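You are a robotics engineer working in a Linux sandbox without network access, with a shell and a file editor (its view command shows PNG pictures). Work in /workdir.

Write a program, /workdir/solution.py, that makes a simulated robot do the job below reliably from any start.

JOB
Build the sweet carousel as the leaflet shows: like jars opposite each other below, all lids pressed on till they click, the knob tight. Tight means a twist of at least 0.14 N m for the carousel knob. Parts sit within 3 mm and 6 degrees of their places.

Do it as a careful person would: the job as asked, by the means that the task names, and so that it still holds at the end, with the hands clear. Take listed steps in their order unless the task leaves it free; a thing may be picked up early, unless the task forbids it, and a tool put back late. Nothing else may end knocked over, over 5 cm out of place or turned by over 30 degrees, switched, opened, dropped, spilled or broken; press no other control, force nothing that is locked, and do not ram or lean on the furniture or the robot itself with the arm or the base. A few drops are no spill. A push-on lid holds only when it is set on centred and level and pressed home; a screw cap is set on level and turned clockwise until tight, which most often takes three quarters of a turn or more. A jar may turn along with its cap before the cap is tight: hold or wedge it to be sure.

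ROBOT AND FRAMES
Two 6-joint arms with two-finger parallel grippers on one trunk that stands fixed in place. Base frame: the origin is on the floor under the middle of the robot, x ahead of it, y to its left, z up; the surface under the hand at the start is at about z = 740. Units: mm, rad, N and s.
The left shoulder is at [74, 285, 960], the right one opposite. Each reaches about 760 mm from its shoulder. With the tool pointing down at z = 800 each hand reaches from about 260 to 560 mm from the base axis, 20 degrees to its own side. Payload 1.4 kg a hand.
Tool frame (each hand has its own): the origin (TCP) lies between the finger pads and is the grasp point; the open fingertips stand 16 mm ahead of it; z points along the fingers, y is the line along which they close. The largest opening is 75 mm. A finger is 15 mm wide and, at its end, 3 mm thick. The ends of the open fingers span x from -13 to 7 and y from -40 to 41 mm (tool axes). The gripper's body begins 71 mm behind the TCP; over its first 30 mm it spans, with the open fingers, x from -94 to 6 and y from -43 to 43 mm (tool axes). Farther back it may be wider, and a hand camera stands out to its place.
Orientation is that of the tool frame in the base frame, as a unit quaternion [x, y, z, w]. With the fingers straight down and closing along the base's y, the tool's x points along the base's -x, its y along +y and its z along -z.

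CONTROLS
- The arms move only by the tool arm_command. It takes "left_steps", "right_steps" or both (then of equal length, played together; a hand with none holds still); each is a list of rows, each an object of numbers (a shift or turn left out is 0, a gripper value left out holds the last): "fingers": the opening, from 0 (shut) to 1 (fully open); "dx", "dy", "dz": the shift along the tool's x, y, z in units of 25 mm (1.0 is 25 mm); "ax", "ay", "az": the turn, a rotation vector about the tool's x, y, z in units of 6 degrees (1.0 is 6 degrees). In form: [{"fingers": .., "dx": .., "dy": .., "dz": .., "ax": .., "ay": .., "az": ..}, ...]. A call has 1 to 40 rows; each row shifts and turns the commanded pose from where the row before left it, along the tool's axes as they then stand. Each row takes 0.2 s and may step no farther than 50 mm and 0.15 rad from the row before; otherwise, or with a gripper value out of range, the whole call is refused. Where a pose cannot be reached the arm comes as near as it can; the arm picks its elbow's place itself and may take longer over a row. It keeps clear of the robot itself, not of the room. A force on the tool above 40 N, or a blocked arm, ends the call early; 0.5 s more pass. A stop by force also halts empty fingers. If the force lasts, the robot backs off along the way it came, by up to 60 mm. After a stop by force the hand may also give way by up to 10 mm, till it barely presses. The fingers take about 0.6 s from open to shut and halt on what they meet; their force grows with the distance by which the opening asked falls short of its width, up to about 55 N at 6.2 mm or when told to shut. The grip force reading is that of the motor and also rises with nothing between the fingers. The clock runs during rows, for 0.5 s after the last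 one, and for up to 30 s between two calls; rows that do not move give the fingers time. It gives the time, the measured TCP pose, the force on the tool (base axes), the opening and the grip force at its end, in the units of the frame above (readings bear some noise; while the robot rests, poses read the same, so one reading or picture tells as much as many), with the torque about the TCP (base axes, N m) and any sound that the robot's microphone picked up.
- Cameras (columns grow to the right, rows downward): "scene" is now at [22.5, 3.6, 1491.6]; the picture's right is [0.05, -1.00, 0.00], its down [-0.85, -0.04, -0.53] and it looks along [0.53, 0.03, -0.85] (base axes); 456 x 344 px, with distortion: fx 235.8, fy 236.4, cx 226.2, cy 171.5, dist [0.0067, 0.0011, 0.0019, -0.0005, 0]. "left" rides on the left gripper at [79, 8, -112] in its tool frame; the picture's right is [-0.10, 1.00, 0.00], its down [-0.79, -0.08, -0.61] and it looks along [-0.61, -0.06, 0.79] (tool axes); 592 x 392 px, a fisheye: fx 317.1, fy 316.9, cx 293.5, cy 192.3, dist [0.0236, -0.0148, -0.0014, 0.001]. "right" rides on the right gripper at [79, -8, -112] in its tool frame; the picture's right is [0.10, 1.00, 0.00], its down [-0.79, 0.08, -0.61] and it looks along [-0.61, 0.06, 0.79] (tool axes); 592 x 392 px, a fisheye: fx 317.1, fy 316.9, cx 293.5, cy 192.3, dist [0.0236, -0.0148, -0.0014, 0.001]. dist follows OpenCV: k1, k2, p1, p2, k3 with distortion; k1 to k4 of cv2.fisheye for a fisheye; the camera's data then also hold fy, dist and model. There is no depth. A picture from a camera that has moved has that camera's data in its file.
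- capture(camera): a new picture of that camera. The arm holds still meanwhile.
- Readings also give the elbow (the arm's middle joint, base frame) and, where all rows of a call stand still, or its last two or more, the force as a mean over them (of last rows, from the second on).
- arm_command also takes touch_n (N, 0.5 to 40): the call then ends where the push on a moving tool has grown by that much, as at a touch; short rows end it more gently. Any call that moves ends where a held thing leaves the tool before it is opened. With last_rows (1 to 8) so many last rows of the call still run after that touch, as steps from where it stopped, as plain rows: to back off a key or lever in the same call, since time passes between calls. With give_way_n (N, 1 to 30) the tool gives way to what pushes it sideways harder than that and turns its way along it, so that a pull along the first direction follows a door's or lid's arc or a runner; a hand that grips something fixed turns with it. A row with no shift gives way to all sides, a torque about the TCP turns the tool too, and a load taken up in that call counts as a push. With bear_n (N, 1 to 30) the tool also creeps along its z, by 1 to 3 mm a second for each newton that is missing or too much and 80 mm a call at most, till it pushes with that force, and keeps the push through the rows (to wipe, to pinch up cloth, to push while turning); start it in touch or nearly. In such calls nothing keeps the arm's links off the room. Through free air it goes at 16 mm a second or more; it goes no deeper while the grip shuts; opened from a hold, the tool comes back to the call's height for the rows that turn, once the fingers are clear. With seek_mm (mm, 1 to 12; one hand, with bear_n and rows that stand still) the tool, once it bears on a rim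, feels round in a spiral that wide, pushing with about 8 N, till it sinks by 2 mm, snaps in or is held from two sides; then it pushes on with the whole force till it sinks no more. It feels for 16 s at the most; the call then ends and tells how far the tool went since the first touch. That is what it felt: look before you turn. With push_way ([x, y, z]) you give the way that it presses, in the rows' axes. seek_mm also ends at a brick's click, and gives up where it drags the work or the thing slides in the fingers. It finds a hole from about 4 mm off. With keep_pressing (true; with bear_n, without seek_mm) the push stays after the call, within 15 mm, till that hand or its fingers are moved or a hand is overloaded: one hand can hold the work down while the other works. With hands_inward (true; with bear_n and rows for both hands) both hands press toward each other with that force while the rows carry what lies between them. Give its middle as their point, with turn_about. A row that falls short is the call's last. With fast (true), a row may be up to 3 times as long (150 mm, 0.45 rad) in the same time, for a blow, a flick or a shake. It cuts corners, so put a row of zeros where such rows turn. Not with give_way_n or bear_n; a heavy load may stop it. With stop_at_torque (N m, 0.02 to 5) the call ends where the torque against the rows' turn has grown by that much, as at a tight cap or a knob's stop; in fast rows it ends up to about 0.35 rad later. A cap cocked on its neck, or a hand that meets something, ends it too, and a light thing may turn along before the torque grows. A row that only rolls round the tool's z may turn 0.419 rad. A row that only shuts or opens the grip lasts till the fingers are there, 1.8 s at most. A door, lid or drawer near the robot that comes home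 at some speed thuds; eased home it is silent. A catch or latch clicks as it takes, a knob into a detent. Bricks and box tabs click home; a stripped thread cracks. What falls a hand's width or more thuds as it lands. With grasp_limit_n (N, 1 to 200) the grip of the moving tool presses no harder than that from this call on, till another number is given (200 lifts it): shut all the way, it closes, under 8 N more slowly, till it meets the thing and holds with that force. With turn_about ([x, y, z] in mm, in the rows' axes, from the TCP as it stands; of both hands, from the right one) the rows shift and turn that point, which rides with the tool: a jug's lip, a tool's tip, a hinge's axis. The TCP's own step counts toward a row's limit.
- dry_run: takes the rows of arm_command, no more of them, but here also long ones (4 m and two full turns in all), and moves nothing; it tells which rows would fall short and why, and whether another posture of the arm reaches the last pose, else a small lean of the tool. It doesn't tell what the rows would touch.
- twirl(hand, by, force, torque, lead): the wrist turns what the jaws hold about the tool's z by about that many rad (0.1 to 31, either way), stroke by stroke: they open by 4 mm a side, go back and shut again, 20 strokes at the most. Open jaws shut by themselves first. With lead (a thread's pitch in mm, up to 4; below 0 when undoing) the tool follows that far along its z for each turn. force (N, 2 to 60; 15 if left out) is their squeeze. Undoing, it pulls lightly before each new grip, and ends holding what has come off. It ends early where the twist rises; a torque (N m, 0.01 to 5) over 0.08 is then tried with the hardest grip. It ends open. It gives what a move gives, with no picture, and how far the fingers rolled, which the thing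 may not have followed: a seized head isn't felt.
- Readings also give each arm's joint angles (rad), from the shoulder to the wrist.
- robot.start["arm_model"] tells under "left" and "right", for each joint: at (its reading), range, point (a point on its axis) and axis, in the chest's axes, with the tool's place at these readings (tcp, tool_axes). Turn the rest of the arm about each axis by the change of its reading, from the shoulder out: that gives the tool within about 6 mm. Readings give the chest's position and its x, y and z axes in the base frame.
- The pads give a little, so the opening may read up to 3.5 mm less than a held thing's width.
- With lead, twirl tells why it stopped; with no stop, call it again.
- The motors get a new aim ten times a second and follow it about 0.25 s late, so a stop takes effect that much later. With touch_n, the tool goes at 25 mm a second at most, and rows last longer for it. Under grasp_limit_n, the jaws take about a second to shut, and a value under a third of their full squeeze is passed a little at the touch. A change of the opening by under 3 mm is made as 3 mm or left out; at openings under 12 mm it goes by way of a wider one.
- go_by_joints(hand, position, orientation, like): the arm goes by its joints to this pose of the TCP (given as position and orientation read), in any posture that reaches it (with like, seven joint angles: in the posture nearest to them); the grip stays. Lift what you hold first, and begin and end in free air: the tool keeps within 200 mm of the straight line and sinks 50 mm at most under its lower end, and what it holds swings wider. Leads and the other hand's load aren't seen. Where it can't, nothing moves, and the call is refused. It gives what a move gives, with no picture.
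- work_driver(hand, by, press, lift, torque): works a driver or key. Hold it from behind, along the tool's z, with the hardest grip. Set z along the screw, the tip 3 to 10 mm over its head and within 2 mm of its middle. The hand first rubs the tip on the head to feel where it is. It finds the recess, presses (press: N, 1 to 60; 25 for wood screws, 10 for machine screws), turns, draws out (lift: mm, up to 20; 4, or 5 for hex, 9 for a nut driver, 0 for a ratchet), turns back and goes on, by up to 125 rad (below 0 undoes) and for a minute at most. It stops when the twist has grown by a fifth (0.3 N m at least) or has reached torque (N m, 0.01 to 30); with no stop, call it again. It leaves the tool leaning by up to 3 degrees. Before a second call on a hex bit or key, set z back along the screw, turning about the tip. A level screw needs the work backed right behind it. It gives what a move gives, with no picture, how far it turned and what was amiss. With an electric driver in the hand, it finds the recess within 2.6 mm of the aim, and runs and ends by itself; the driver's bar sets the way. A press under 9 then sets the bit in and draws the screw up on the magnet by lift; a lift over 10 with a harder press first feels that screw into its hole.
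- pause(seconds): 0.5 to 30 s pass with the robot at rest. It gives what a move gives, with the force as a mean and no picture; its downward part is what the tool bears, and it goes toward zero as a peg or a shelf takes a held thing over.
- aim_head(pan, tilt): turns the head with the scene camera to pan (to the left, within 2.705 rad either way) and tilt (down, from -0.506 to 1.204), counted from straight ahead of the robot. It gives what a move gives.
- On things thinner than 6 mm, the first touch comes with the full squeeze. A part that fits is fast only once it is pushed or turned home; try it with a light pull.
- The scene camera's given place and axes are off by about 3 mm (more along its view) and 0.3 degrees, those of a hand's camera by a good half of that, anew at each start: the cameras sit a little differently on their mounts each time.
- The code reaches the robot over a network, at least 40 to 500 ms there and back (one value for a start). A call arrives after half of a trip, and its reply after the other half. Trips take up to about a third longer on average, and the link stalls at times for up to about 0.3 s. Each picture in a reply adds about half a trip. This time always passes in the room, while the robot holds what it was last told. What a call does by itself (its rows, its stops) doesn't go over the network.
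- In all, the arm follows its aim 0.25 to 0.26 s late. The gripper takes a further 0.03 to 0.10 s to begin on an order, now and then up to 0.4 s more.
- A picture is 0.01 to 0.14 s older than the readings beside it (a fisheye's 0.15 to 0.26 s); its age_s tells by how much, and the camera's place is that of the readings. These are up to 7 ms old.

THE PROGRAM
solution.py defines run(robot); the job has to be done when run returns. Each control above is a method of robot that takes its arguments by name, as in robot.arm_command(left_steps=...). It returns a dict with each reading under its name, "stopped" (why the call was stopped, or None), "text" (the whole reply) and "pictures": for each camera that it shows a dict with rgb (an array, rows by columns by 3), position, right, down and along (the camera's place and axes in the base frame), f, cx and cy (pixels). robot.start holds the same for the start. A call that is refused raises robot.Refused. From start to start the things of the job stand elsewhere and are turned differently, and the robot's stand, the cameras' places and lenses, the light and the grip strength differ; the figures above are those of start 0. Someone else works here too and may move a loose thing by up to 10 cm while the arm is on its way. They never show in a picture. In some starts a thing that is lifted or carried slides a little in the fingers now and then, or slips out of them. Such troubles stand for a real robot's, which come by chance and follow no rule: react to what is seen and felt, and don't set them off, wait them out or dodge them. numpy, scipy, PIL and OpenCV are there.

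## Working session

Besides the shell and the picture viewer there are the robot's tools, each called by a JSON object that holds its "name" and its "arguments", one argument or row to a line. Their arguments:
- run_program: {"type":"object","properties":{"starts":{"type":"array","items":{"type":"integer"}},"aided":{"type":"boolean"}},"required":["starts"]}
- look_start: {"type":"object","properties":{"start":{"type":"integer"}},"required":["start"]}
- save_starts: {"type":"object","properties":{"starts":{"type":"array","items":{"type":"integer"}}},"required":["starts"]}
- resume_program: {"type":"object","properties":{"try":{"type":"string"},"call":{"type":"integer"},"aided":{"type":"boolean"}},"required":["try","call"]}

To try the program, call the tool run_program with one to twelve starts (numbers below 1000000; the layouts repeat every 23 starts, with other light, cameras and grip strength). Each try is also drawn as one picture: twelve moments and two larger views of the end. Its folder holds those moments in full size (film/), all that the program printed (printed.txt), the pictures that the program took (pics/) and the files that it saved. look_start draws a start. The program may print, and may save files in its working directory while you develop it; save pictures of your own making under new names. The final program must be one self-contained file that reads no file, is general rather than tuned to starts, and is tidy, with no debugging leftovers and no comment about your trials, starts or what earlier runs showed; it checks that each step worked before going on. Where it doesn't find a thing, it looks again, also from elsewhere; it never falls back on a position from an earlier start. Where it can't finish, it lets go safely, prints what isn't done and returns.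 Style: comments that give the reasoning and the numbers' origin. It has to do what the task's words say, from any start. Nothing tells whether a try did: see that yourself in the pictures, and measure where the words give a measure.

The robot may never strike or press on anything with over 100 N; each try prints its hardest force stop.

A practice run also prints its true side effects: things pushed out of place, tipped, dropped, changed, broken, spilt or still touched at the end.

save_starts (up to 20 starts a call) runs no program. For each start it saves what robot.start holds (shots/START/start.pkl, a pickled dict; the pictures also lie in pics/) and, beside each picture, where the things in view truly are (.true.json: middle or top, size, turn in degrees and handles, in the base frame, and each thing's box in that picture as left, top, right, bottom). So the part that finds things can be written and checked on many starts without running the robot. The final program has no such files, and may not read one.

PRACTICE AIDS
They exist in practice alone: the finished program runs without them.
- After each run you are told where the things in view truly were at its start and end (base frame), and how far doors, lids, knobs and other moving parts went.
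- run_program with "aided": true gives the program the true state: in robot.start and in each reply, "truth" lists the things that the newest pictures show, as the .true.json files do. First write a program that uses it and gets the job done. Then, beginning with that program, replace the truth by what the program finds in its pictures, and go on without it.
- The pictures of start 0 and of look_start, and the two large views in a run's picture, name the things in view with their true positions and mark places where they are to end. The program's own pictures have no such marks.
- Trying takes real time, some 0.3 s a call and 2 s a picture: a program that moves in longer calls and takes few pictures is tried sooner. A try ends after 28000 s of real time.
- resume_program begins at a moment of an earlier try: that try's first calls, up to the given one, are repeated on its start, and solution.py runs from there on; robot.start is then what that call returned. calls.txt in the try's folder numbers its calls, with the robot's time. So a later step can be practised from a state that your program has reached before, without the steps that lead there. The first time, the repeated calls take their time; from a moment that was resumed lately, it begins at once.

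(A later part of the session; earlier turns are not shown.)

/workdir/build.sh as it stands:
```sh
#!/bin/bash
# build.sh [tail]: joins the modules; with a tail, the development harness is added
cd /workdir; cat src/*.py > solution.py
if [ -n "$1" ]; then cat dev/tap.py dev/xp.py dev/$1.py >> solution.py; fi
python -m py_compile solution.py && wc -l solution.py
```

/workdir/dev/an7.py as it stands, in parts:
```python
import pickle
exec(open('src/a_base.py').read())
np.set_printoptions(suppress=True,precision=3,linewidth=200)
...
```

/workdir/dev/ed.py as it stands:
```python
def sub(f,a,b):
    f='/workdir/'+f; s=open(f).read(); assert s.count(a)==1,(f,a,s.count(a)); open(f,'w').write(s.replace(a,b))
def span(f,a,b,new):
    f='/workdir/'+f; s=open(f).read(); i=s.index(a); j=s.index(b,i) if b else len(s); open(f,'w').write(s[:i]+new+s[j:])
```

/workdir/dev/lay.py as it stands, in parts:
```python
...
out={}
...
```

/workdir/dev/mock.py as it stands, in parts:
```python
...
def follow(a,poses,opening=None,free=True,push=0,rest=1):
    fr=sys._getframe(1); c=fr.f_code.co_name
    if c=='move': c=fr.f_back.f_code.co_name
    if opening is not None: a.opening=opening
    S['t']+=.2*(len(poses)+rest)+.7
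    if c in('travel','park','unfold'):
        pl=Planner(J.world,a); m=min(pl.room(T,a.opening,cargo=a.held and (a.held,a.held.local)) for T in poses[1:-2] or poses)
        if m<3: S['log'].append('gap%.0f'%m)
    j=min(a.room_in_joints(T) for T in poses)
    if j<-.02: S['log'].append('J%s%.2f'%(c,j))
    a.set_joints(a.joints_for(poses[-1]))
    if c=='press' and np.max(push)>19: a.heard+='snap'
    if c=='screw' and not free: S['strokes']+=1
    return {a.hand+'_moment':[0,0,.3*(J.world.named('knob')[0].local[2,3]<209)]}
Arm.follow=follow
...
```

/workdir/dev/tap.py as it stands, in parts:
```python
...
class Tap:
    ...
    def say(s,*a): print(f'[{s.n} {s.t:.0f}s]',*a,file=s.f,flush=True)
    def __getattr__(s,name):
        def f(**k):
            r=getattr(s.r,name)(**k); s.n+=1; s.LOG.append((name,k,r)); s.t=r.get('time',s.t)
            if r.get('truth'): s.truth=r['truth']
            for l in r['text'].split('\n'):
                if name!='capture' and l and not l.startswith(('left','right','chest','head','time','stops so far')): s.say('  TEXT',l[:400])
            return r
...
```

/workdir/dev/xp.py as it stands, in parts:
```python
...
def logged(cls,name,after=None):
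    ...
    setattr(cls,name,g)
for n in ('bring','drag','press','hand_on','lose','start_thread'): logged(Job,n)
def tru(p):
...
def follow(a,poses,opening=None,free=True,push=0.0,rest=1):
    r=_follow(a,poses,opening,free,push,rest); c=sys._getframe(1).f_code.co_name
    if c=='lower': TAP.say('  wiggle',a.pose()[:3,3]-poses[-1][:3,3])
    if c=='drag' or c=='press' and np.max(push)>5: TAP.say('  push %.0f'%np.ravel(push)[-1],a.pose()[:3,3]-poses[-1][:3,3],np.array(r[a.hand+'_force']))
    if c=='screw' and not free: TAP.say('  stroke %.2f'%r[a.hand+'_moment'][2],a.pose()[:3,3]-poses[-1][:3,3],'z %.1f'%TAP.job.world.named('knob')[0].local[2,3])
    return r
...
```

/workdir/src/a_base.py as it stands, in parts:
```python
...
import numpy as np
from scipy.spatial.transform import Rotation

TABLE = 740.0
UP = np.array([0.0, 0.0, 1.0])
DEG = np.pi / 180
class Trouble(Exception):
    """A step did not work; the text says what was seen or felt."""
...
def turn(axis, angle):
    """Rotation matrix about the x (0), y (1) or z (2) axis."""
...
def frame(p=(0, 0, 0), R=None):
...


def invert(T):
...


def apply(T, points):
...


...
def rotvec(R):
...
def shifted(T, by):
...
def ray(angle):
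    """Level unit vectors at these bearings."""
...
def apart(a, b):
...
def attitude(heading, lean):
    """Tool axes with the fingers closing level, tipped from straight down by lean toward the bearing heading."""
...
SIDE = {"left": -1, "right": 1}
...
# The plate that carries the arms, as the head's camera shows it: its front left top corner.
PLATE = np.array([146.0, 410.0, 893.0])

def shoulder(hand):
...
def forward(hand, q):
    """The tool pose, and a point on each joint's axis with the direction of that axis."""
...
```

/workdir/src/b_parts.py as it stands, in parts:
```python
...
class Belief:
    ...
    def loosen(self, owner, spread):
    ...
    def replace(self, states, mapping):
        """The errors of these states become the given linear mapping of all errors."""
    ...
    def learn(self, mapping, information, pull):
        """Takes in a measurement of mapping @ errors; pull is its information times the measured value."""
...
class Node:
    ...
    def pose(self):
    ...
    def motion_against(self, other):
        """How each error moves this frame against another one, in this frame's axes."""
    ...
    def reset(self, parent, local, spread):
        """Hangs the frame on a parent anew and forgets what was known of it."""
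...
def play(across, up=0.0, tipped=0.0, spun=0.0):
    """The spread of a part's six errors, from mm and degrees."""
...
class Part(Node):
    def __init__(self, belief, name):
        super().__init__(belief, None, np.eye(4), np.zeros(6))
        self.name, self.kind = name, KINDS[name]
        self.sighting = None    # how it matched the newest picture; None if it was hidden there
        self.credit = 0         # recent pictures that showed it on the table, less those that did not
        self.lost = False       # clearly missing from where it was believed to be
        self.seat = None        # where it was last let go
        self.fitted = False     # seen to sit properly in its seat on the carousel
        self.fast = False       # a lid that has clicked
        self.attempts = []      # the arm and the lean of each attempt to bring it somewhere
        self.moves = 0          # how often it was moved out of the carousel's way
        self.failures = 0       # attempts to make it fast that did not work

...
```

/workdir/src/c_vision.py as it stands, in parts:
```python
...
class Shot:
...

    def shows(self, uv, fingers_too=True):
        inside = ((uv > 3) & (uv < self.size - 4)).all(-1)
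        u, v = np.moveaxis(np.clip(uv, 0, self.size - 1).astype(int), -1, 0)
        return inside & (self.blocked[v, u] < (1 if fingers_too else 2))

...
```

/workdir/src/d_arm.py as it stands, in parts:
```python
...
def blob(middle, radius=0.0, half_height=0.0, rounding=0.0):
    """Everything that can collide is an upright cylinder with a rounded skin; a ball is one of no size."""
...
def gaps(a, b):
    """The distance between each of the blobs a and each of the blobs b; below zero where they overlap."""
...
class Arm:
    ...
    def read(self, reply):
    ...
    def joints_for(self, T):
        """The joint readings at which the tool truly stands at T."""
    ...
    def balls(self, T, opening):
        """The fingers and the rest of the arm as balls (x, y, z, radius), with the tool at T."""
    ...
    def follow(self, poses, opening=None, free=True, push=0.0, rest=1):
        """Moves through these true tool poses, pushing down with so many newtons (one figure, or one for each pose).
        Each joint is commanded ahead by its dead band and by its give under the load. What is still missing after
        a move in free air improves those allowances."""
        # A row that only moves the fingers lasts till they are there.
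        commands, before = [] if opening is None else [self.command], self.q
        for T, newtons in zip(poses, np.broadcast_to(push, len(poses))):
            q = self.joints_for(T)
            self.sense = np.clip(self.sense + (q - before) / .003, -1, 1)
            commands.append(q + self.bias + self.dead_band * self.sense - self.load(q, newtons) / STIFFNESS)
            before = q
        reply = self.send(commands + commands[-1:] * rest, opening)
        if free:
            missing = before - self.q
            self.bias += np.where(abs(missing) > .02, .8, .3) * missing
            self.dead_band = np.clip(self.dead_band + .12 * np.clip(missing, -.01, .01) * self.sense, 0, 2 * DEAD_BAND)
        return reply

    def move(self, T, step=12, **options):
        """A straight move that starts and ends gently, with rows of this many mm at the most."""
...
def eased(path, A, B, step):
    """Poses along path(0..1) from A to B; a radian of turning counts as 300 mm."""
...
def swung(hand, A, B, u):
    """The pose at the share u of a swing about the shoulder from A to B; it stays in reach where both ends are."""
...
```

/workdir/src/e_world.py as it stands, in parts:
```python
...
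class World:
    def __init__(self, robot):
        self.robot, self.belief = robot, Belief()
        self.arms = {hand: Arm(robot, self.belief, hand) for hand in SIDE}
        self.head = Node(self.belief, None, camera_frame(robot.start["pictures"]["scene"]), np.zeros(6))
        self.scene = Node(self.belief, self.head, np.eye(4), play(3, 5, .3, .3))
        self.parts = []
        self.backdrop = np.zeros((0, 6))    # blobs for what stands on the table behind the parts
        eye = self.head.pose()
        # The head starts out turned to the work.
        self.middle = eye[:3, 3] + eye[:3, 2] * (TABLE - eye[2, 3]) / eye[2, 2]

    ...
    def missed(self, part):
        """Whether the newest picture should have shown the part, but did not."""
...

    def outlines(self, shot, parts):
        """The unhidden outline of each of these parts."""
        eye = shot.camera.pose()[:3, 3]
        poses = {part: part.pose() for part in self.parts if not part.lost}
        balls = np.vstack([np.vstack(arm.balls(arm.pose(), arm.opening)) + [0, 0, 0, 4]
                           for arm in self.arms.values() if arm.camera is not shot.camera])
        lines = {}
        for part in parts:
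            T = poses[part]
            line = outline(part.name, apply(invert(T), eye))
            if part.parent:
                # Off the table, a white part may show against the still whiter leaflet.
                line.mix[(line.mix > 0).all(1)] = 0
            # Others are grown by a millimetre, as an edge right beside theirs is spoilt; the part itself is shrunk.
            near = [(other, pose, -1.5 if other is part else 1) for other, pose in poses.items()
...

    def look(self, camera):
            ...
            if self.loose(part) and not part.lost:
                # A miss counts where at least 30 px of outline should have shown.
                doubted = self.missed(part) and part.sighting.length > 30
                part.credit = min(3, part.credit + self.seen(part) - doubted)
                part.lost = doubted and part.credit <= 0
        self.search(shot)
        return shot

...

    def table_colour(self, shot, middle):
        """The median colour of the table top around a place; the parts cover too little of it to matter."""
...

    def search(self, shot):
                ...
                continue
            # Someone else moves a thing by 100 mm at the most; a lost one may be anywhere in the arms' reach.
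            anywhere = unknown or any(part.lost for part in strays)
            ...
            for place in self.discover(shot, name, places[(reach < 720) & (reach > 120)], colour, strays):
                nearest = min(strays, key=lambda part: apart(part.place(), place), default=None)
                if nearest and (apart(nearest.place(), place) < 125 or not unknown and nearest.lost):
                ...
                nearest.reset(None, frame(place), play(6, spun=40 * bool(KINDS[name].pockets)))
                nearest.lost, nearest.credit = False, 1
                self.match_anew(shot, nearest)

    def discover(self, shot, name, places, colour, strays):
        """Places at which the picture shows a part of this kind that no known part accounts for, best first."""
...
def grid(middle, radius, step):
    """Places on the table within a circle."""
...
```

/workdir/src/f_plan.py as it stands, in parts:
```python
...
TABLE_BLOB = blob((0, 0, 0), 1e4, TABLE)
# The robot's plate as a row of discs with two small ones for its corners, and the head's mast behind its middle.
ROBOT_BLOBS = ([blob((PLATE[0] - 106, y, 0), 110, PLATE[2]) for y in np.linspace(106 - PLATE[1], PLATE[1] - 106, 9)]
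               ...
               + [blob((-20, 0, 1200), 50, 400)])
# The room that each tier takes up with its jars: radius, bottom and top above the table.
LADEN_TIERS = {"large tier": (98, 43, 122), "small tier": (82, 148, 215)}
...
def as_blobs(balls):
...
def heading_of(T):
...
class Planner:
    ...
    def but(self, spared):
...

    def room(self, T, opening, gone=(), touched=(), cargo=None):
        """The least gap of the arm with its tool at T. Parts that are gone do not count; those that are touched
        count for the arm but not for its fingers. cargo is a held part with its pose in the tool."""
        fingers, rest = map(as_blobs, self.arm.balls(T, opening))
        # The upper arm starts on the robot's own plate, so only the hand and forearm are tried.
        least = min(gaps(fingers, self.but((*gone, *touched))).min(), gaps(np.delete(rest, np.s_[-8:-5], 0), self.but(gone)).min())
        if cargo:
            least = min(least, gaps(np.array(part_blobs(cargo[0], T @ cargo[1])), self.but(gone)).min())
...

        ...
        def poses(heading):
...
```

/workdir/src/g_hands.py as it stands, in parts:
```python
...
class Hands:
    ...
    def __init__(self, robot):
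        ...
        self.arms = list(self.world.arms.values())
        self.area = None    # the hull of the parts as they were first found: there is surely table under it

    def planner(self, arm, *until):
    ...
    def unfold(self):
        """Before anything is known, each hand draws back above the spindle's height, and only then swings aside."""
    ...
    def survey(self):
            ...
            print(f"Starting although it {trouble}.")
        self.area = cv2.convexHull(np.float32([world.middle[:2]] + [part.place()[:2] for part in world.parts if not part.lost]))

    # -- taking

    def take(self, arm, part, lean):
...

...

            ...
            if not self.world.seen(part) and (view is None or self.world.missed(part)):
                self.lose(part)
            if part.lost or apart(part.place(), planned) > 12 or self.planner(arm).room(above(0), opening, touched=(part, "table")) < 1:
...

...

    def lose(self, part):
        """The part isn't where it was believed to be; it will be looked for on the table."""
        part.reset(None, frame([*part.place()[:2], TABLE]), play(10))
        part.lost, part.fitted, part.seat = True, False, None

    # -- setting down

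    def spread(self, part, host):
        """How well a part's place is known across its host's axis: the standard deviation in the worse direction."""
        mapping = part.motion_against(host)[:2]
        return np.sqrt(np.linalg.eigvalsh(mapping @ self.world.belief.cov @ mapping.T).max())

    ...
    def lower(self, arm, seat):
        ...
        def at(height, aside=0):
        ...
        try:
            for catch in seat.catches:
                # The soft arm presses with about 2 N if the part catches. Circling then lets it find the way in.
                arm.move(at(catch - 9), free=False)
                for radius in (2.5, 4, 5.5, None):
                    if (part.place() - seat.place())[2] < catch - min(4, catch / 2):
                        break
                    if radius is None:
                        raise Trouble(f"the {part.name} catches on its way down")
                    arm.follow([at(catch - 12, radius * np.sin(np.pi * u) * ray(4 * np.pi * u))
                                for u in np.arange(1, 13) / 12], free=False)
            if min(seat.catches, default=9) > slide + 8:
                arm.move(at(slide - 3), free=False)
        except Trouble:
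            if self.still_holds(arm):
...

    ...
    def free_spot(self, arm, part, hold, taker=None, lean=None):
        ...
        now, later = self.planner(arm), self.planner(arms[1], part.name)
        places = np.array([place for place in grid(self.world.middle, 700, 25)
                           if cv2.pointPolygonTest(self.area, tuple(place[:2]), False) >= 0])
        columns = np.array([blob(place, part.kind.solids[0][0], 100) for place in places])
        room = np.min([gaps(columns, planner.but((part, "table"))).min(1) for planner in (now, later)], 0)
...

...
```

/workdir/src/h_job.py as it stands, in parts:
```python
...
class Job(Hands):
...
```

```bash
cd /workdir; cat > /tmp/e5.py <<'EOF'
from ed import *
sub('src/d_arm.py','''        if free:
            missing = before - self.q
            self.bias += np.where(abs(missing) > .02, .8, .3) * missing
''','''        if free and "out of reach" not in reply["text"]:
            missing = before - self.q
            self.bias = np.clip(self.bias + np.where(abs(missing) > .02, .8, .3) * missing, -.04, .04)
''')
sub('src/a_base.py','''PLATE = np.array([146.0, 410.0, 893.0])''','''PLATE = np.array([146.0, 420.0, 893.0])''')
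span('src/f_plan.py','''# The robot's plate as''','''# The room that each''','''# The robot's plate as a row of discs with two small ones for its corners, the arms' bases and the head's mast.
ROBOT_BLOBS = np.array([blob((PLATE[0] - 108, y, 0), 110, PLATE[2]) for y in np.linspace(108 - PLATE[1], PLATE[1] - 108, 11)]
                       + [blob((PLATE[0] - 18, side * (PLATE[1] - 18), 0), 24, PLATE[2]) for side in (1, -1)]
                       + [blob(shoulder(hand), 62, 30) for hand in SIDE] + [blob((-20, 0, 1200), 50, 400)])
''')
span('src/f_plan.py','''        fingers, rest = map(as_blobs''','''        if cargo:''','''        fingers, rest = self.blobs_at(T, opening)
        least = min(gaps(fingers, self.but((*gone, *touched))).min(), gaps(rest, self.but(gone)).min())
        if gaps(rest, ROBOT_BLOBS).min() < 70:
            # The robot refuses poses that, by its own readings, come within about 20 mm of its body.
            as_read = forward(self.arm.hand, self.arm.joints_for(T))[0]
            least = min(least, gaps(np.vstack(self.blobs_at(as_read, opening)), ROBOT_BLOBS).min() - 20)
''')
sub('src/f_plan.py','''    def room(self, T''','''    def blobs_at(self, T, opening):
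        """The fingers, and the rest of the hand and forearm. The upper arm starts on the robot, so it is left out."""
        fingers, rest = self.arm.balls(T, opening)
        return as_blobs(fingers), as_blobs(np.delete(rest, np.s_[-8:-4], 0))

    def room(self, T''')
span('src/g_hands.py','''            for catch in seat.catches:''','''            if min(seat.catches, default=9)''','''            for catch in seat.catches:
                # The soft arm presses with about 2 N if the part catches. Circling then lets it find the way in,
                # mostly nearer and farther, which the hand's camera judges worst.
                arm.move(at(catch - 9), free=False)
                for farther in (-2, -5.5, 2, 5.5, None):
                    if (part.place() - seat.place())[2] < catch - min(4, catch / 2):
                        break
                    if farther is None:
                        raise Trouble(f"the {part.name} catches on its way down")
                    arm.follow([at(catch - 2, farther * ray(heading) + 3 * np.sin(np.pi * u) ** .5 * ray(4 * np.pi * u))
                                for u in np.arange(1, 13) / 12.01], free=False, push=1.5)
                self.world.centred(part, seat)
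''')
sub('src/e_world.py','''    def table_colour(''','''    def centred(self, part, seat):
        """A held part has gone into its seat, so it stands within a millimetre of the seat's middle."""
        self.belief.loosen(part, play(2))
        self.belief.learn(part.motion_against(seat.host)[:2], np.eye(2), apply(invert(part.pose()), seat.place())[:2])

    def table_colour(''')
sub('src/e_world.py','''                # A miss counts where at least 30 px of outline should have shown.
                doubted = self.missed(part) and part.sighting.length > 30
''','''                # A miss counts where at least 30 px of outline should have shown.
                doubted = self.missed(part) and part.sighting.length > 30 and shot.overlooks(part.place())
''')
sub('src/c_vision.py','''    def shows(self''','''    def overlooks(self, places):
        """Whether it looks down on these places by over 20 degrees. A flatter view confuses height with distance."""
        eye = self.camera.place()
        return eye[2] - TABLE > np.tan(20 * DEG) * apart(places, eye)

    def shows(self''')
span('src/e_world.py','''            # Someone else moves a thing by 100''','''                nearest = min(''','''            # Someone else moves a thing by 100 mm at the most; a lost one may be anywhere among the others.
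            anywhere = unknown or any(part.lost for part in strays)
            middle = self.middle if anywhere else np.r_[np.mean([part.place()[:2] for part in strays], 0), TABLE]
            places = grid(middle, 750 if anywhere else 125 + max(apart(part.place(), middle) for part in strays), 3)
            reach = np.min([apart(places, shoulder(hand)) for hand in SIDE], 0)
            likely = (reach < 750) & (reach > 120) & shot.overlooks(places) & (self.outside(places) < (999 if unknown else 110))
            colour = self.table_colour(shot, middle)
            if colour is None:
                continue
            for place in self.discover(shot, name, places[likely], colour, strays):
                if any(name == other and camera is shot.camera and apart(place, at) < 15 for other, camera, at in self.ghosts):
                    continue
''')
sub('src/e_world.py','''                nearest.lost, nearest.credit = False, 1
''','''                nearest.lost, nearest.credit, nearest.origin = False, 1, (name, shot.camera, place)
''')
sub('src/e_world.py','''                part.lost = doubted and part.credit <= 0
''','''                part.origin = part.origin if part.credit < 2 else None
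                if doubted and part.credit <= 0:
                    self.lose(part)
''')
sub('src/e_world.py','''    def outlines(''','''    def lose(self, part):
        """The part isn't where it was believed to be; it will be looked for on the table."""
        part.reset(None, frame([*part.place()[:2], TABLE]), play(10))
        self.ghosts += [part.origin] if part.origin else []
        part.lost, part.fitted, part.seat, part.origin = True, False, None, None

    def outside(self, places):
        """About how far these places lie outside the area in which the parts were first found."""
        return (places[:, :2] @ self.area[:, :2].T + self.area[:, 2]).max(1)

    def outlines(''')
sub('src/e_world.py','''        self.backdrop = ''','''        self.area = np.zeros((1, 3))        # the sides of the parts' first hull, under which there surely is table
        self.ghosts = []                    # finds (kind, camera, place) that another view did not bear out
        self.backdrop = ''')
sub('src/b_parts.py','''        self.lost = False ''','''        self.origin = None      # its find (kind, camera, place), till a second picture has shown it
        self.lost = False ''')
span('src/g_hands.py','''    def lose(self, part):''','''    # -- setting down''','')
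sub('src/g_hands.py','''        self.area = None    # the hull of the parts as they were first found: there is surely table under it
''','')
span('src/g_hands.py','''        self.area = cv2.convexHull''','''
    # -- taking''','''        world.area = ConvexHull([*grid(world.middle, 60, 30)[:, :2], *(part.place()[:2] for part in world.parts if not part.lost)]).equations
''')
span('src/g_hands.py','''        places = np.array([place for place in grid''','''        columns =''','''        places = grid(self.world.middle, 700, 25)
        places = places[self.world.outside(places) <= 0]
''')
sub('src/a_base.py','''from scipy.spatial.transform''','''from scipy.spatial import ConvexHull
from scipy.spatial.transform''')
import re
s=open('/workdir/src/g_hands.py').read().replace('self.lose(','self.world.lose('); open('/workdir/src/g_hands.py','w').write(s)
sub('dev/xp.py',"""'hand_on','lose','start_thread'): logged(Job,n)""","""'hand_on','start_thread'): logged(Job,n)
logged(World,'lose')
_cen=World.centred
def centred(s,p,seat):
    TAP.say('  in',(p.place()-seat.place())@turn(2,heading_of(p.parent.pose()))); _cen(s,p,seat)
World.centred=centred""")
sub('dev/xp.py',"""TAP.say('  wiggle',a.pose()[:3,3]-poses[-1][:3,3])""","""TAP.say('  wiggle',(a.pose()[:3,3]-poses[-1][:3,3])@turn(2,heading_of(a.pose())))""")
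sub('dev/tap.py',"""                if name!='capture' and l and not l.startswith(('left','right','chest','head','time','stops so far'))""","""                if name!='capture' and l and ('out of reach' in l or not l.startswith(('left','right','chest','head','time','stops so far')))""")
sub('dev/mock.py',"return {a.hand+'_moment'","return {'text':'',a.hand+'_moment'")
EOF
PYTHONPATH=dev python /tmp/e5.py; export OMP_NUM_THREADS=1; python dev/mock.py 1 & python dev/mock.py 2; wait; ./build.sh t8
```

```text
1 t1139 l125 s22 cpu65 wL50 (3.2,80) ltL56 ljR44 gjR38 gjL56 T-78 ljR44 wlR38 PL25/27N wlL38 PL25/26N wlR44 T78 wlL44 T59 PL25/27N T78 PL25/27N sR53 stR38 kL50 mjR38 mjL44 T-106 mjR38 blR38 PR20/32N blL44 PL20/31N T-108 blR44 PR20/31N
2 t1203 l130 s22 cpu76 wlR25> kR53> [13.6] gap2 wL50 (3.3,80) ltL56 gjR38 ljL38 ljR44 T-78 gjR44 gap-19 wlL38 PL25/30N wlR38 PR25/26N wlL44 wlR38 T78 PL25/30N T55 PL25/29N sL50 stR38 kL38 mjL38 mjR38 T-108 mjR38 blL38 PL25/29N blR38 PR20/31N T108 blL44 PL25/29N
2089 solution.py
```

{"name": "run_program", "arguments": {
  "starts": [1],
  "aided": true
}}

```text
start 1: the program ran to its end; ended at 70 s after 21 calls; force stops 0; side effects: none; picture: runs/023_start1/film.png
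truly, at the start (base frame, mm): carousel foot middle [455.0, 7.0, 850.0], turned -95.0 degrees; nylon washer middle [295.0, -109.0, 744.0], turned -68.0 degrees; large carousel tier middle [393.0, 415.0, 755.0], turned 43.0 degrees; lemon drop jar middle [468.0, -126.0, 774.0], turned -102.0 degrees; grape drop jar middle [508.0, -234.0, 774.0], turned -65.0 degrees; lemon drop jar middle [474.0, -326.0, 774.0], turned -92.0 degrees; grape drop jar middle [503.0, -420.0, 774.0], turned -88.0 degrees; small carousel tier middle [260.0, 171.0, 770.0], turned -89.0 degrees; mint drop jar middle [359.0, -117.0, 768.0], turned 169.0 degrees; mint drop jar middle [332.0, -476.0, 768.0], turned -106.0 degrees; mint drop jar middle [395.0, -242.0, 768.0], turned -63.0 degrees; spindle sleeve middle [437.0, 209.0, 777.0], turned -53.0 degrees; large jar lid middle [293.0, -211.0, 747.0], turned -4.0 degrees; large jar lid middle [277.0, 17.0, 747.0], turned 21.0 degrees; large jar lid middle [386.0, -349.0, 747.0], turned 34.0 degrees; large jar lid middle [225.0, -294.0, 747.0], turned -180.0 degrees
truly, at the end (base frame, mm): carousel foot middle [455.0, 7.0, 850.0], turned -95.0 degrees; nylon washer middle [295.0, -109.0, 744.0], turned -68.0 degrees; large carousel tier middle [393.0, 415.0, 755.0], turned 43.0 degrees; lemon drop jar middle [468.0, -126.0, 774.0], turned -102.0 degrees; grape drop jar middle [508.0, -234.0, 774.0], turned -65.0 degrees; lemon drop jar middle [474.0, -326.0, 774.0], turned -92.0 degrees; grape drop jar middle [503.0, -420.0, 774.0], turned -88.0 degrees; small carousel tier middle [260.0, 171.0, 770.0], turned -89.0 degrees; mint drop jar middle [359.0, -117.0, 768.0], turned 169.0 degrees; mint drop jar middle [332.0, -476.0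, 768.0], turned -106.0 degrees; mint drop jar middle [395.0, -242.0, 768.0], turned -63.0 degrees; large jar lid middle [293.0, -211.0, 747.0], turned -4.0 degrees; large jar lid middle [277.0, 17.0, 747.0], turned 21.0 degrees; large jar lid middle [386.0, -349.0, 747.0], turned 34.0 degrees; large jar lid middle [225.0, -294.0, 747.0], turned -180.0 degrees; small jar lid middle [224.0, -58.0, 747.0], turned -131.0 degrees
Traceback (most recent call last):
  File "solution.py", line 2027, in run
    try: main(TAP)
         ~~~~^^^^^
  File "solution.py", line 2089, in main
    def main(robot): whole(robot)
                     ~~~~~^^^^^^^
  File "solution.py", line 2086, in whole
    job.persist(*st[1:]); print('Done',st[0]); checkpoint(job,str(i+1))
    ~~~~~~~~~~~^^^^^^^^^
  File "solution.py", line 1937, in persist
    if step(*arguments):
       ~~~~^^^^^^^^^^^^
  File "solution.py", line 1894, in stack
    self.advance({name: [Seat(self.world.named("foot")[0], np.array([0, 0, height]), catches, loose)]})
    ~~~~~~~~~~~~^^^^^^^^^^^^^^^^^^^^^^^^^^^^^^^^^^^^^^^^^^^^^^^^^^^^^^^^^^^^^^^^^^^^^^^^^^^^^^^^^^^^^^^
  File "solution.py", line 1665, in advance
    action(*arguments)
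    ~~~~~~^^^^^^^^^^^^
  File "solution.py", line 2040, in g
    try: return f(s,*a,**k)
                ~^^^^^^^^^^
  File "solution.py", line 1690, in bring
    if not self.take(arm, part, lean):
           ~~~~~~~~~^^^^^^^^^^^^^^^^^
  File "solution.py", line 1410, in take
    self.world.look(arm.hand)
    ~~~~~~~~~~~~~~~^^^^^^^^^^
  File "solution.py", line 2011, in look
    shot=_look(s,camera); im=cv2.resize(shot.image[...,::-1].astype(np.uint8),None,fx=1.5,fy=1.5,interpolation=cv2.INTER_CUBIC)
  File "solution.py", line 929, in look
    self.search(shot)
    ~~~~~~~~~~~^^^^^^
  File "solution.py", line 1044, in search
    for place in self.discover(shot, name, places[likely], colour, strays):
                 ~~~~~~~~~~~~~^^^^^^^^^^^^^^^^^^^^^^^^^^^^^^^^^^^^^^^^^^^^
  File "solution.py", line 1063, in discover
    for score, place in candidates(shot, name, places, colour):
                        ~~~~~~~~~~^^^^^^^^^^^^^^^^^^^^^^^^^^^^
  File "solution.py", line 586, in candidates
    places = places[shot.shows(uv) & tinted(shot.sample(shot.image, uv) / table_colour, kind.tint)]
                                            ~~~~~~~~~~~^^^^^^^^^^^^^^^^
  File "solution.py", line 461, in sample
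    values = cv2.remap(image, flat, None, cv2.INTER_CUBIC, borderMode=cv2.BORDER_REPLICATE)
cv2.error: OpenCV(4.12.0) /io/opencv/modules/imgproc/src/imgwarp.cpp:1703: error: (-215:Assertion failed) !_map1.empty() in function 'remap'
```

```bash
cd /workdir; cat > /tmp/e6.py <<'EOF'
from ed import *
sub('src/e_world.py','''            if colour is None:
                continue''','''            if colour is None or not likely.any():
                continue''')
EOF
PYTHONPATH=dev python /tmp/e6.py; ./build.sh t8
```

```text
2089 solution.py
```

{"name": "run_program", "arguments": {
  "starts": [1],
  "aided": true
}}

```text
start 1: the program ran to its end; ended at 1030 s after 418 calls; force stops 0; side effects: none; picture: runs/024_start1/film.png
truly, at the start (base frame, mm): carousel foot middle [455.0, 7.0, 850.0], turned -95.0 degrees; nylon washer middle [295.0, -109.0, 744.0], turned -68.0 degrees; large carousel tier middle [393.0, 415.0, 755.0], turned 43.0 degrees; lemon drop jar middle [468.0, -126.0, 774.0], turned -102.0 degrees; grape drop jar middle [508.0, -234.0, 774.0], turned -65.0 degrees; lemon drop jar middle [474.0, -326.0, 774.0], turned -92.0 degrees; grape drop jar middle [503.0, -420.0, 774.0], turned -88.0 degrees; small carousel tier middle [260.0, 171.0, 770.0], turned -89.0 degrees; mint drop jar middle [359.0, -117.0, 768.0], turned 169.0 degrees; mint drop jar middle [332.0, -476.0, 768.0], turned -106.0 degrees; mint drop jar middle [395.0, -242.0, 768.0], turned -63.0 degrees; spindle sleeve middle [437.0, 209.0, 777.0], turned -53.0 degrees; large jar lid middle [293.0, -211.0, 747.0], turned -4.0 degrees; large jar lid middle [277.0, 17.0, 747.0], turned 21.0 degrees; large jar lid middle [386.0, -349.0, 747.0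], turned 34.0 degrees; large jar lid middle [225.0, -294.0, 747.0], turned -180.0 degrees
truly, at the end (base frame, mm): carousel foot middle [455.0, 7.0, 850.0], turned -95.0 degrees; large carousel tier middle [455.0, 6.0, 798.0], turned 37.0 degrees; lemon drop jar middle [466.0, 69.0, 820.0], turned 31.0 degrees; grape drop jar middle [393.0, 15.0, 820.0], turned 5.0 degrees; lemon drop jar middle [445.0, -56.0, 820.0], turned -1.0 degrees; grape drop jar middle [518.0, -4.0, 820.0], turned 25.0 degrees; small carousel tier middle [260.0, 171.0, 770.0], turned -89.0 degrees; mint drop jar middle [359.0, -117.0, 768.0], turned 169.0 degrees; mint drop jar middle [332.0, -476.0, 768.0], turned -106.0 degrees; mint drop jar middle [395.0, -242.0, 768.0], turned -63.0 degrees; spindle sleeve middle [437.0, 209.0, 777.0], turned -53.0 degrees; large jar lid middle [518.0, -4.0, 854.0], turned -162.0 degrees; large jar lid middle [466.0, 69.0, 853.0], turned 165.0 degrees; large jar lid middle [393.0, 15.0, 854.0], turned -33.0 degrees; large jar lid middle [433.0, 98.0, 752.0], turned 174.0 degrees; small jar lid middle [224.0, -58.0, 747.0], turned -131.0 degrees
215 540s Trying again, as the fingers closed to 0 mm on the white lid.
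240 595s Once more, as the white lid catches on its way down.
260 630s Once more, as the white lid catches on its way down.
280 666s Trying again, as the white lid catches on its way down.
295 695s Trying again, as the fingers closed to 0 mm on the white lid.
330 802s Trying again, as the fingers closed to 0 mm on the white lid.
357 854s Once more, as the white lid catches on its way down.
405 993s Trying again, as the white lid doesn't sit in its place.
411 1013s Trying again, as no arm can bring the white lid to its place.
413 1016s Trying again, as no arm can bring the white lid to its place.
415 1020s Trying again, as no arm can bring the white lid to its place.
417 1024s GIVING UP no arm can bring the white lid to its place
418 1030s end
```

```bash
cd /workdir; cut -c1-170 runs/024_start1/trace.txt | grep -v LAYOUT | grep -v 'look [a-z]*  n' | sed -n '2,215p'
```

```text
[7 25s]   look left ff0:0.8/8 mj1:1.0/0*999 mj2:1.0/0*999 n 16
[15 48s] CHECKPOINT 0
[15 48s] bring left ww0[ 298 -108  740] 50 seat[459   7 775]
[19 68s]   look left ff0:0.5/0 n 14
[21 70s]   look left wl1:0.5/0 wl2:0.0/0 wl3:0.5/0 n 10
[26 81s]   look left ww0:0.8/1 n 8
[26 81s]   inspect [ -0.7  -2.1 216.7] sd 1.05 tilt 0.2 err[1.3 2.2 0.7] t0 err[4.1 0.4 0.5] t0
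[28 84s]   look left ww0:0.8/0 n 9
[29 84s]   inspect [  1.    0.3 194.7] sd 0.86 tilt 0.1 err[2.1 1.6 0.7] t1 err[4.  0.4 0.5] t0
[33 92s]   wiggle [-2.5 -0.7 -8.6]
[33 92s]   in [ -4.6  -0.6 175.3]
[35 97s]   wiggle [ 4.4 -0.2 -2.4]
[35 97s]   in [  2.8  -0.1 168.8]
[36 101s]   lower [-1.2  0.2 76.6] hd 0 q3 2.04
[39 104s]   look left kk0:0.5/0 n 12
[41 108s]   look left wl3:0.6/0 n 11
[41 108s]   fitted ww0 [-0.1 -0.1 -0.3] tilt 1.2 share 0.95 err[ 3.7  1.2 -0.3] t0
[41 108s] PRINT Done the washer
[41 108s] CHECKPOINT 1
[41 108s] bring left lt0[396 417 740] 56 seat[459   7 783]
[50 131s]   look left lt0:0.9/2 n 5
[51 131s]   look scene lt0:1.0/1 n 20
[51 131s]   inspect [  0.3  -3.8 205.2] sd 0.52 tilt 0.3 err[2.9 0.5 0.2] t0 err[3.6 0.3 0.5] t0
[53 134s]   look left lt0:0.8/0 n 5
[54 134s]   look scene lt0:0.9/0 n 20
[54 134s]   inspect [  3.4  -2.  188.4] sd 0.46 tilt 0.6 err[2.8 0.3 0.4] t1 err[3.5 0.3 0.5] t0
[61 145s]   in [  0.1  -0.3 169. ]
[62 147s]   in [ -0.1  -0.1 155.6]
[63 152s]   lower [0.2 0.1 0. ] hd 0 q3 2.18
[66 156s]   look left wl1:0.5/0 n 8
[66 156s]   fitted lt0 [ 0.2 -0.5  0.1] tilt 0.2 share 0.92 err[4.  0.5 0.1] t0
[66 156s] PRINT Done the large tier
[66 156s] CHECKPOINT 2
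[66 156s] bring right lj0[ 478 -325  740] 38 seat[405 -28 786]
[76 187s]   look right lj0:1.0/0 n 6
[76 187s]   inspect [ 0.3 -2.2 37.2] sd 0.48 tilt 0.3 err[ 4.1  0.  -0.2] t0 err[3.9 0.6 0. ] t0
[78 189s]   look right lj0:1.0/0 n 7
[78 189s]   inspect [-1.6 -0.5 13.9] sd 0.37 tilt 0.2 err[ 3.   0.9 -0.4] t0 err[3.9 0.6 0.1] t0
[85 200s]   in [ 1.6  0.4 -0.7]
[85 200s]   lower [ 0.2  0.2 -0.9] hd 0 q3 2.09
[88 204s]   fitted lj0 [-0.6  1.8 -0.7] tilt 0.2 share 0.94 err[3.9 0.3 0.2] t3
[88 204s] bring right gj0[ 507 -421  740] 44 seat[495 -46 787]
[97 228s]   look right gj0:1.0/0 n 5
[97 228s]   inspect [-1.5 -1.7 35.4] sd 0.50 tilt 0.6 err[3.8 0.7 0.1] t1 err[ 2.9  0.  -0.1] t3
[99 230s]   look right gj0:1.0/0 n 4
[99 230s]   inspect [-0.  -0.6 14.1] sd 0.39 tilt 0.3 err[ 3.2  0.7 -0.2] t0 err[ 3.   0.  -0.2] t3
[100 232s]   in [ 1.2 -0.3  0.2]
[100 232s]   lower [0.2 0.2 0.2] hd 22 q3 1.84
[103 236s]   fitted gj0 [ 0.6 -1.   0.3] tilt 1.0 share 1.00 err[ 3.  -0.5  0.7] t3
[103 236s] bring left gj1[ 511 -233  740] 56 seat[422  60 789]
[114 276s]   look left gj1:0.9/0 n 7
[114 276s]   inspect [-2.5 -0.1 34.3] sd 0.48 tilt 0.7 err[ 4.  -0.2  0.3] t1 err[ 3.9  0.2 -0.2] t3
[116 279s]   look left gj1:1.0/0 n 7
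[116 279s]   inspect [-1.4  2.3 12.7] sd 0.43 tilt 0.5 err[ 2.9  0.2 -0.3] t0 err[ 3.9  0.2 -0.2] t3
[123 290s]   in [ 1.4 -0.4 -0.1]
[123 290s]   lower [ 0.2 -0.2 -0.3] hd 7 q3 2.43
[126 293s]   look left ff0:0.5/0 n 10
[126 293s]   fitted gj1 [ 0.5 -0.4  0.7] tilt 0.6 share 1.00 err[2.  1.2 1. ] t3
[126 293s] drag lt0[459   8 784] -177
[129 319s]   push 2 [-1.6 -2.4 -0. ] [-2.2 -2.5  4.9]
[129 319s]   spin lt0 -39
[131 321s]   spin lt0 -13
[131 321s]   look right gj0:0.9/0*13 lj0:1.0/2*14 n 8
[131 321s] drag lt0[460   7 783] -125
[134 349s]   push 2 [-3.9 -3.1 -0.8] [-1.7  0.8  2.2]
[134 349s]   spin lt0 -39
[136 351s]   spin lt0 -34
[136 351s]   look left gj0:1.0/0*37 lj0:0.9/0*36 n 15
[136 351s] bring right lj1[ 472 -125  740] 44 seat[459 -57 790]
[139 369s]   look right ss0:0.9/1*7 n 11
[146 382s]   look right lj1:1.0/0 n 5
[146 382s]   inspect [-1.2 -1.6 35.4] sd 0.47 tilt 0.2 err[ 3.3  1.  -0.1] t0 err[ 3.9  1.1 -0.5] t3
[148 384s]   look right lj1:1.0/0 n 5
[148 384s]   inspect [-0.3 -0.4 13.3] sd 0.39 tilt 0.1 err[ 3.2  1.1 -0.2] t0 err[ 4.   1.1 -0.6] t3
[149 386s]   in [ 0.8  0.1 -1.5]
[149 386s]   lower [ 0.1  0.1 -1.5] hd 7 q3 2.08
[152 390s]   fitted lj1 [-0.7 -0.3  0.2] tilt 0.3 share 1.00 err[3.  0.5 0.7] t0
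[152 390s] PRINT Done the large jars
[152 390s] CHECKPOINT 3
[152 390s] bring left wl1[ 297 -210  740] 38 seat[394   8 847]
[163 425s]   look left wl1:0.8/0 n 13
[163 425s]   inspect [ 0.8 -1.4 37.8] sd 0.51 tilt 0.2 err[ 4.2 -0.4 -0.1] t0 err[3.3 1.  0.7] t0
[165 428s]   look left wl1:0.8/0 n 12
[165 428s]   inspect [ 1.4  1.3 14.2] sd 0.43 tilt 0.2 err[ 4.7  0.3 -0.7] t0 err[3.2 1.1 0.7] t0
[168 433s]   in [ 0.2 -0.4 -0.9]
[168 433s]   lower [-0.  -0.1 -0.9] hd 7 q3 2.01
[171 436s]   look left kk0:0.6/0 n 14
[171 436s]   fitted wl1 [ 1.1  0.3 -1.2] tilt 0.4 share 0.96 err[ 4.  -0.5 -1.1] t0
[171 436s] press right 25 wl1[394   8 848]
[174 452s]   look right ss0:0.9/1*8 n 9
[174 452s]   fitted wl1 [-0.4  0.2 -0.9] tilt 0.2 share 0.98 err[ 3.1  0.6 -0.7] t0
[176 456s]   push 6 [-1.7 -2.2 -3.5] [0.3 0.9 5.8]
[177 458s]   TEXT heard: snap
[177 458s]   push 18 [-2.6 -2.7 -5.3] [-0.9  1.  18.7]
[178 460s]   push 0 [1.5 0.3 0.6] [ 0.6  0.5 -0.1]
[180 462s]   spin lt0 1
[180 462s]   fitted wl1 [-0.1 -0.1 -1.2] tilt 0.8 share 0.86 err[3.5 0.7 0.8] t0
[180 462s] bring right wl0[280  17 740] 44 seat[461 -56 848]
[189 482s]   look right wl0:0.8/0 n 9
[189 482s]   inspect [ 0.   0.6 36.8] sd 0.66 tilt 0.3 err[ 4.4  1.8 -0.1] t0 err[3.5 1.1 0.7] t0
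[191 484s]   look right wl0:0.8/0 n 7
[191 484s]   inspect [ 0.1  0.8 14.9] sd 0.53 tilt 0.1 err[ 4.5  0.9 -0. ] t0 err[3.4 1.1 0.7] t0
[194 489s]   in [ 1.   0.  -0.9]
[194 489s]   lower [ 0.1  0.1 -1. ] hd 7 q3 2.02
[197 492s]   fitted wl0 [ 0.3  1.1 -0.7] tilt 0.0 share 0.89 err[ 4.4  1.5 -0.5] t0
[197 492s] press right 20 wl0[461 -56 848]
[199 497s]   fitted wl0 [-0.1  0.4 -0.6] tilt 0.4 share 0.97 err[ 3.7  1.3 -0.5] t0
[201 502s]   push 6 [-1.6 -2.4 -3.4] [-0.5 -1.1  5.3]
[202 504s]   TEXT heard: snap
[202 504s]   push 18 [-2.  -1.7 -5.3] [-2.8 -2.3 17. ]
[203 505s]   push 0 [1.3 0.5 0.2] [-0.2  0.4 -0.6]
[205 507s]   spin lt0 2
[205 507s]   fitted wl0 [-0.1 -0.2 -0.9] tilt 0.8 share 0.98 err[ 2.8 -0.2  1.6] t0
[205 507s] bring left wl2[ 229 -294  740] 44 seat[456  71 848]
[211 532s]   look left kk0:0.5/0 n 6
[212 534s]   TEXT left hand out of reach, approached as far as the arm can: row 3 (row 3: the arm would meet the robot's body; short by 10.0 mm and 0.0 rad)
[215 540s] PRINT Trying again, as the fingers closed to 0 mm on the white lid.
[215 540s] bring left wl2[ 229 -294  740] 50 seat[456  71 848]
[224 564s]   look left wl2:0.7/0 n 11
[224 564s]   inspect [-5.3 -0.8 43.4] sd 0.69 tilt 1.2 err[4.1 0.1 0.7] t1 err[ 3.2  1.1 -0.1] t0
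[226 566s]   look left wl2:0.9/0 n 11
[226 566s]   inspect [-7.8  4.4 13.9] sd 0.56 tilt 2.0 err[ 4.8 -0.8  0.2] t2 err[ 3.3  1.1 -0.1] t0
[234 581s]   wiggle [-7.6  1.1  0.3]
[235 584s]   wiggle [-7.   0.3  0.3]
[236 588s]   wiggle [-7.4  0.6 -0.1]
[237 591s]   wiggle [-7.6  0.9 -0.5]
[239 594s]   lower [-8.   6.  31.1] hd 0 q3 2.12
[240 595s] PRINT Once more, as the white lid catches on its way down.
[242 597s]   look left lt0:0.0/0 bl2:1.0/4*14 wl0:0.0/0 wl2:0.5/0 wl3:0.8/2*9 gj0:0.5/12 lj0:0.0/0 lj1:0.0/0 mj1:1.0/0*5 mj2:1.0/1*7 n 8
[243 597s]   spin lt0 -6
[243 597s]   look scene bl2:0.8/2*11 wl0:0.8/0*6 wl1:0.8/0*5 wl3:0.7/1*9 gj0:0.8/0*6 gj1:0.7/0*7 lj0:0.9/0*6 lj1:0.8/0*7 mj1:0.6/0 mj2:0.5/0 n 18
[243 597s]   inspect [-14.2   2.4  35.2] sd 1.51 tilt 2.0 err[ 3.2 -3.3  1.8] t2 err[3.  1.6 1.2] t0
[245 600s]   look left wl2:0.5/0 mj1:0.9/8 n 11
[246 600s]   look scene mj2:0.6/0 n 17
[246 600s]   inspect [-8.3  9.1  7.1] sd 0.73 tilt 2.7 err[ 2.8 -0.9  1.2] t2 err[2.7 0.3 1.7] t0
[254 616s]   wiggle [-6.9  1.8 -1. ]
[255 619s]   wiggle [-7.1  1.6 -0.9]
[256 623s]   wiggle [-7.4  3.2 -0.6]
[257 626s]   wiggle [-7.   4.6 -0.6]
[259 629s]   lower [-8.5  5.  30.4] hd 0 q3 2.09
[260 630s] PRINT Once more, as the white lid catches on its way down.
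[262 632s]   look left wl0:0.0/0 wl1:0.0/0 wl2:0.7/1 gj0:0.0/0 gj1:0.0/0 lj0:0.0/0 lj1:0.0/0 mj1:0.9/8 n 7
[263 632s]   spin lt0 -16
[263 632s]   look scene wl0:0.8/0*16 wl1:0.8/0*16 gj0:0.9/0*16 gj1:0.8/0*17 lj0:0.9/0*17 lj1:0.8/0*17 n 18
[263 632s]   inspect [-26.5   6.6  35.3] sd 1.63 tilt 0.2 err[2.3 0.2 1.3] t3 err[3.7 1.6 0.6] t0
[265 636s]   look left wl2:0.6/0 n 12
[266 636s]   inspect [-7.4  7.3  8.1] sd 0.90 tilt 2.1 err[2.  1.2 0.9] t1 err[3.  0.9 0.5] t0
[274 651s]   wiggle [-5.8 -1.   0.9]
[275 655s]   wiggle [-5.4 -1.3  0.8]
[276 658s]   wiggle [-5.2 -0.1  0.6]
[277 661s]   wiggle [-5.6  0.2  0.3]
[279 664s]   lower [-8.1  5.1 31.5] hd -14 q3 1.92
[280 666s] PRINT Trying again, as the white lid catches on its way down.
[283 672s]   look left wl2:0.7/0 n 2
[283 672s]   inspect [-15.3  -4.2  33. ] sd 0.00 tilt 1.7 err[ 4.6  0.6 -0.5] t2 
[285 676s]   lower [-5.6  0.1  7.7] hd 0 q3 2.67
[287 680s] bring left wl2[395 369 740] 38 seat[480  66 847]
[289 683s]   look left lj0:1.0/10 n 6
[295 695s] PRINT Trying again, as the fingers closed to 0 mm on the white lid.
[295 695s] drag lt0[459   6 783] -123
[297 712s]   push 2 [-11.9   2.4  -0.2] [-1.3 -0.4  3.5]
[297 712s]   spin lt0 -39
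[299 714s]   spin lt0 -29
[299 714s]   look left wl0:1.0/0*31 wl1:0.9/0*32 gj0:1.0/0*33 lj1:1.0/0*31 n 15
[299 714s] bring right wl3[ 389 -349  740] 44 seat[461 -56 848]
[302 731s]   look right bl2:1.0/9 n 11
[304 734s]   look right kk0:0.5/0 n 10
[309 746s]   look right wl2:0.9/1*10 wl3:0.8/0 n 11
[309 746s]   inspect [ 1.5 -0.3 40.5] sd 0.57 tilt 0.3 err[3.9 1.3 0.4] t0 err[3.6 0.6 0.5] t0
[311 749s]   look right wl3:0.9/0 n 9
[311 749s]   inspect [ 1.4 -0.2 14.6] sd 0.46 tilt 0.3 err[ 4.8  1.4 -0.5] t0 err[3.5 0.6 0.5] t0
[314 754s]   in [ 1.1  0.  -0.3]
[314 754s]   lower [ 0.1  0.1 -0.3] hd 7 q3 2.01
[317 757s]   fitted wl3 [-1.2 -0.7 -0.8] tilt 0.6 share 0.97 err[ 4.5  1.5 -0.9] t0
[317 757s] drag lt0[459   7 783] 142
[320 780s]   push 2 [-23.6   9.2  -5.4] [-4.2  2.   4.8]
[320 780s]   spin lt0 39
[322 782s]   spin lt0 22
[322 782s]   look left wl1:0.8/0*25 gj0:1.0/0*25 lj1:1.0/0*23 n 9
[322 782s] bring left wl2[404 372 740] 44 seat[487  64 848]
[330 802s] PRINT Trying again, as the fingers closed to 0 mm on the white lid.
[330 802s] bring left wl2[405 371 740] 38 seat[487  64 848]
[332 804s]   look left wl2:1.0/9*24 n 6
[332 804s] bring left wl2[427 381 740] 32 seat[487  64 848]
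[341 822s]   look left wl2:0.8/0 n 14
[341 822s]   inspect [ 1.3 -1.5 34. ] sd 0.70 tilt 1.5 err[ 3.8 -1.2 -0.7] t1 err[2.3 0.4 0.9] t0
[343 824s]   look left wl2:0.9/0 wl3:0.5/0 n 14
[343 824s]   inspect [-2.9  1.  20.1] sd 0.57 tilt 0.6 err[ 3.5 -0.7 -0.6] t1 err[2.4 0.4 0.9] t0
[351 839s]   wiggle [-7.3 -3.8  0.2]
[352 843s]   wiggle [-7.5 -3.8  0.9]
[353 846s]   wiggle [-7.5 -3.4  0.3]
[354 849s]   wiggle [-7.5 -3.   0.6]
[356 852s]   lower [-4.4  0.8 42.5] hd -22 q3 1.48
[357 854s] PRINT Once more, as the white lid catches on its way down.
[359 855s]   look left lt0:0.0/0 wl0:0.0/0 wl1:0.0/0 wl2:0.5/0 gj0:0.0/0 gj1:0.0/0 lj1:0.0/0 mj0:1.0/10 n 9
[359 855s]   inspect [-3.6  0.3 43.7] sd 0.64 tilt 0.8 err[ 3.5  0.4 -2. ] t2 err[0.9 2.  0.9] t0
[361 858s]   look left lt0:0.0/0 wl0:0.0/0 wl1:0.0/0 wl2:0.6/0 wl3:0.0/0 gj0:0.0/14 lj1:0.0/0 n 7
[361 858s]   inspect [-5.1  1.6 15.1] sd 0.52 tilt 1.6 err[ 3.1  0.6 -1.5] t1 err[1. 2. 1.] t0
[368 869s]   in [-0.8 -0.2  3.7]
[368 869s]   lower [-0.1  0.1  3.7] hd -22 q3 1.59
[371 873s]   look left wl0:0.9/0*7 wl1:0.9/0*6 wl2:0.5/0*6 wl3:0.8/1*6 gj0:0.9/2*6 gj1:0.8/0*6 lj0:0.9/2*6 lj1:0.0/0*7 n 15
[371 873s]   fitted wl2 [-0.5 -0.3 -1.7] tilt 1.3 share 0.47 
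[371 873s] drag lt0[458   7 783] -109
[373 886s]   push 2 [-24.6  12.   -8. ] [-3.   1.3  1. ]
[373 886s]   spin lt0 -39
[375 888s]   spin lt0 13
[375 888s]   look left wl2:0.7/0*14 gj0:1.0/1*15 lj0:1.0/1*14 lj1:1.0/0*15 n 15
[375 888s] drag lt0[459   7 783] -84
[378 914s]   push 2 [ 0.  -3.9  0.4] [-1.8 -2.3  4.7]
[378 914s]   spin lt0 -39
[380 916s]   spin lt0 -13
[380 916s]   look right wl2:0.0/0*13 wl3:1.0/0*12 gj1:1.0/0*13 lj0:1.0/0*13 lj1:1.0/2*13 n 9
[380 916s] press right 25 wl3[438 -52 847]
[382 920s]   look right wl2:0.0/0 n 10
```

```bash
cd /workdir; cat > dev/t10.py <<'EOF'
def main(robot):
    J=Job(robot); J.unfold(); a=J.arms[1]; P=builtins.print
    T=frame([330,-150,900],attitude(.4,40*DEG))
    a.follow(eased(lambda u:swung('right',a.pose(),T,u),a.pose(),T,35)); a.move(shifted(T,20*UP)); a.move(T)
    def show(tag,r): P(tag,a.read_pose[:3,3]-a.aim[:3,3],(rotvec(a.read_pose[:3,:3]@a.aim[:3,:3].T)*1000).round(),[l[40:] for l in r['text'].split('\n') if 'reach' in l],r['time'])
    show('start',a.move(T))
    def sync():
        r=robot.pause(seconds=.5); q=Rotation.from_matrix(a.aim[:3,:3]).as_quat()
        r=robot.go_by_joints(hand='right',position=a.aim[:3,3].tolist(),orientation=q.tolist(),like=r['right_joint angles']); a.read(r); show('sync',r); P(r['text'][:0],[l for l in r['text'].split('\n') if not l.startswith(('left','right','chest','head','time'))])
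        a.move(shifted(T,20*UP),free=False); show('after',a.move(T,free=False))
    line=[shifted(T,[-12*i,0,0]) for i in range(1,11)]
    show('in+out',a.follow(line+line[::-1]+[T],free=False)); sync()
    show('in',a.follow(line,free=False)); show('out',a.follow(line[::-1]+[T],free=False)); sync()
    show('in',a.follow(line,free=False))
    try:
        r=robot.pause(seconds=.5); r=robot.go_by_joints(hand='right',position=r['right_position'],orientation=r['right_orientation'],like=r['right_joint angles']); a.aim=a.read_pose; a.read(r); show('here',r)
    except robot.Refused as e: P('REF',e)
    show('back',a.move(T,free=False))
    line=[shifted(T,[25*i,0,0]) for i in range(1,16)]; line=[shifted(t,120*UP) for t in line]
    a.move(shifted(T,120*UP)); show('up',a.move(shifted(T,120*UP),free=False))
    def raw(ds):
        rows=[dict(zip(('dx','dy','dz'),(np.array([d,0,0])@a.aim[:3,:3]/25).tolist())) for d in ds]; r=robot.arm_command(right_steps=rows); a.read(r); a.aim=shifted(a.aim,[sum(ds),0,0]); return r
    show('far',raw([25]*14)); show('near',raw([-25]*14))
EOF
./build.sh t10
```

```text
2111 solution.py
```

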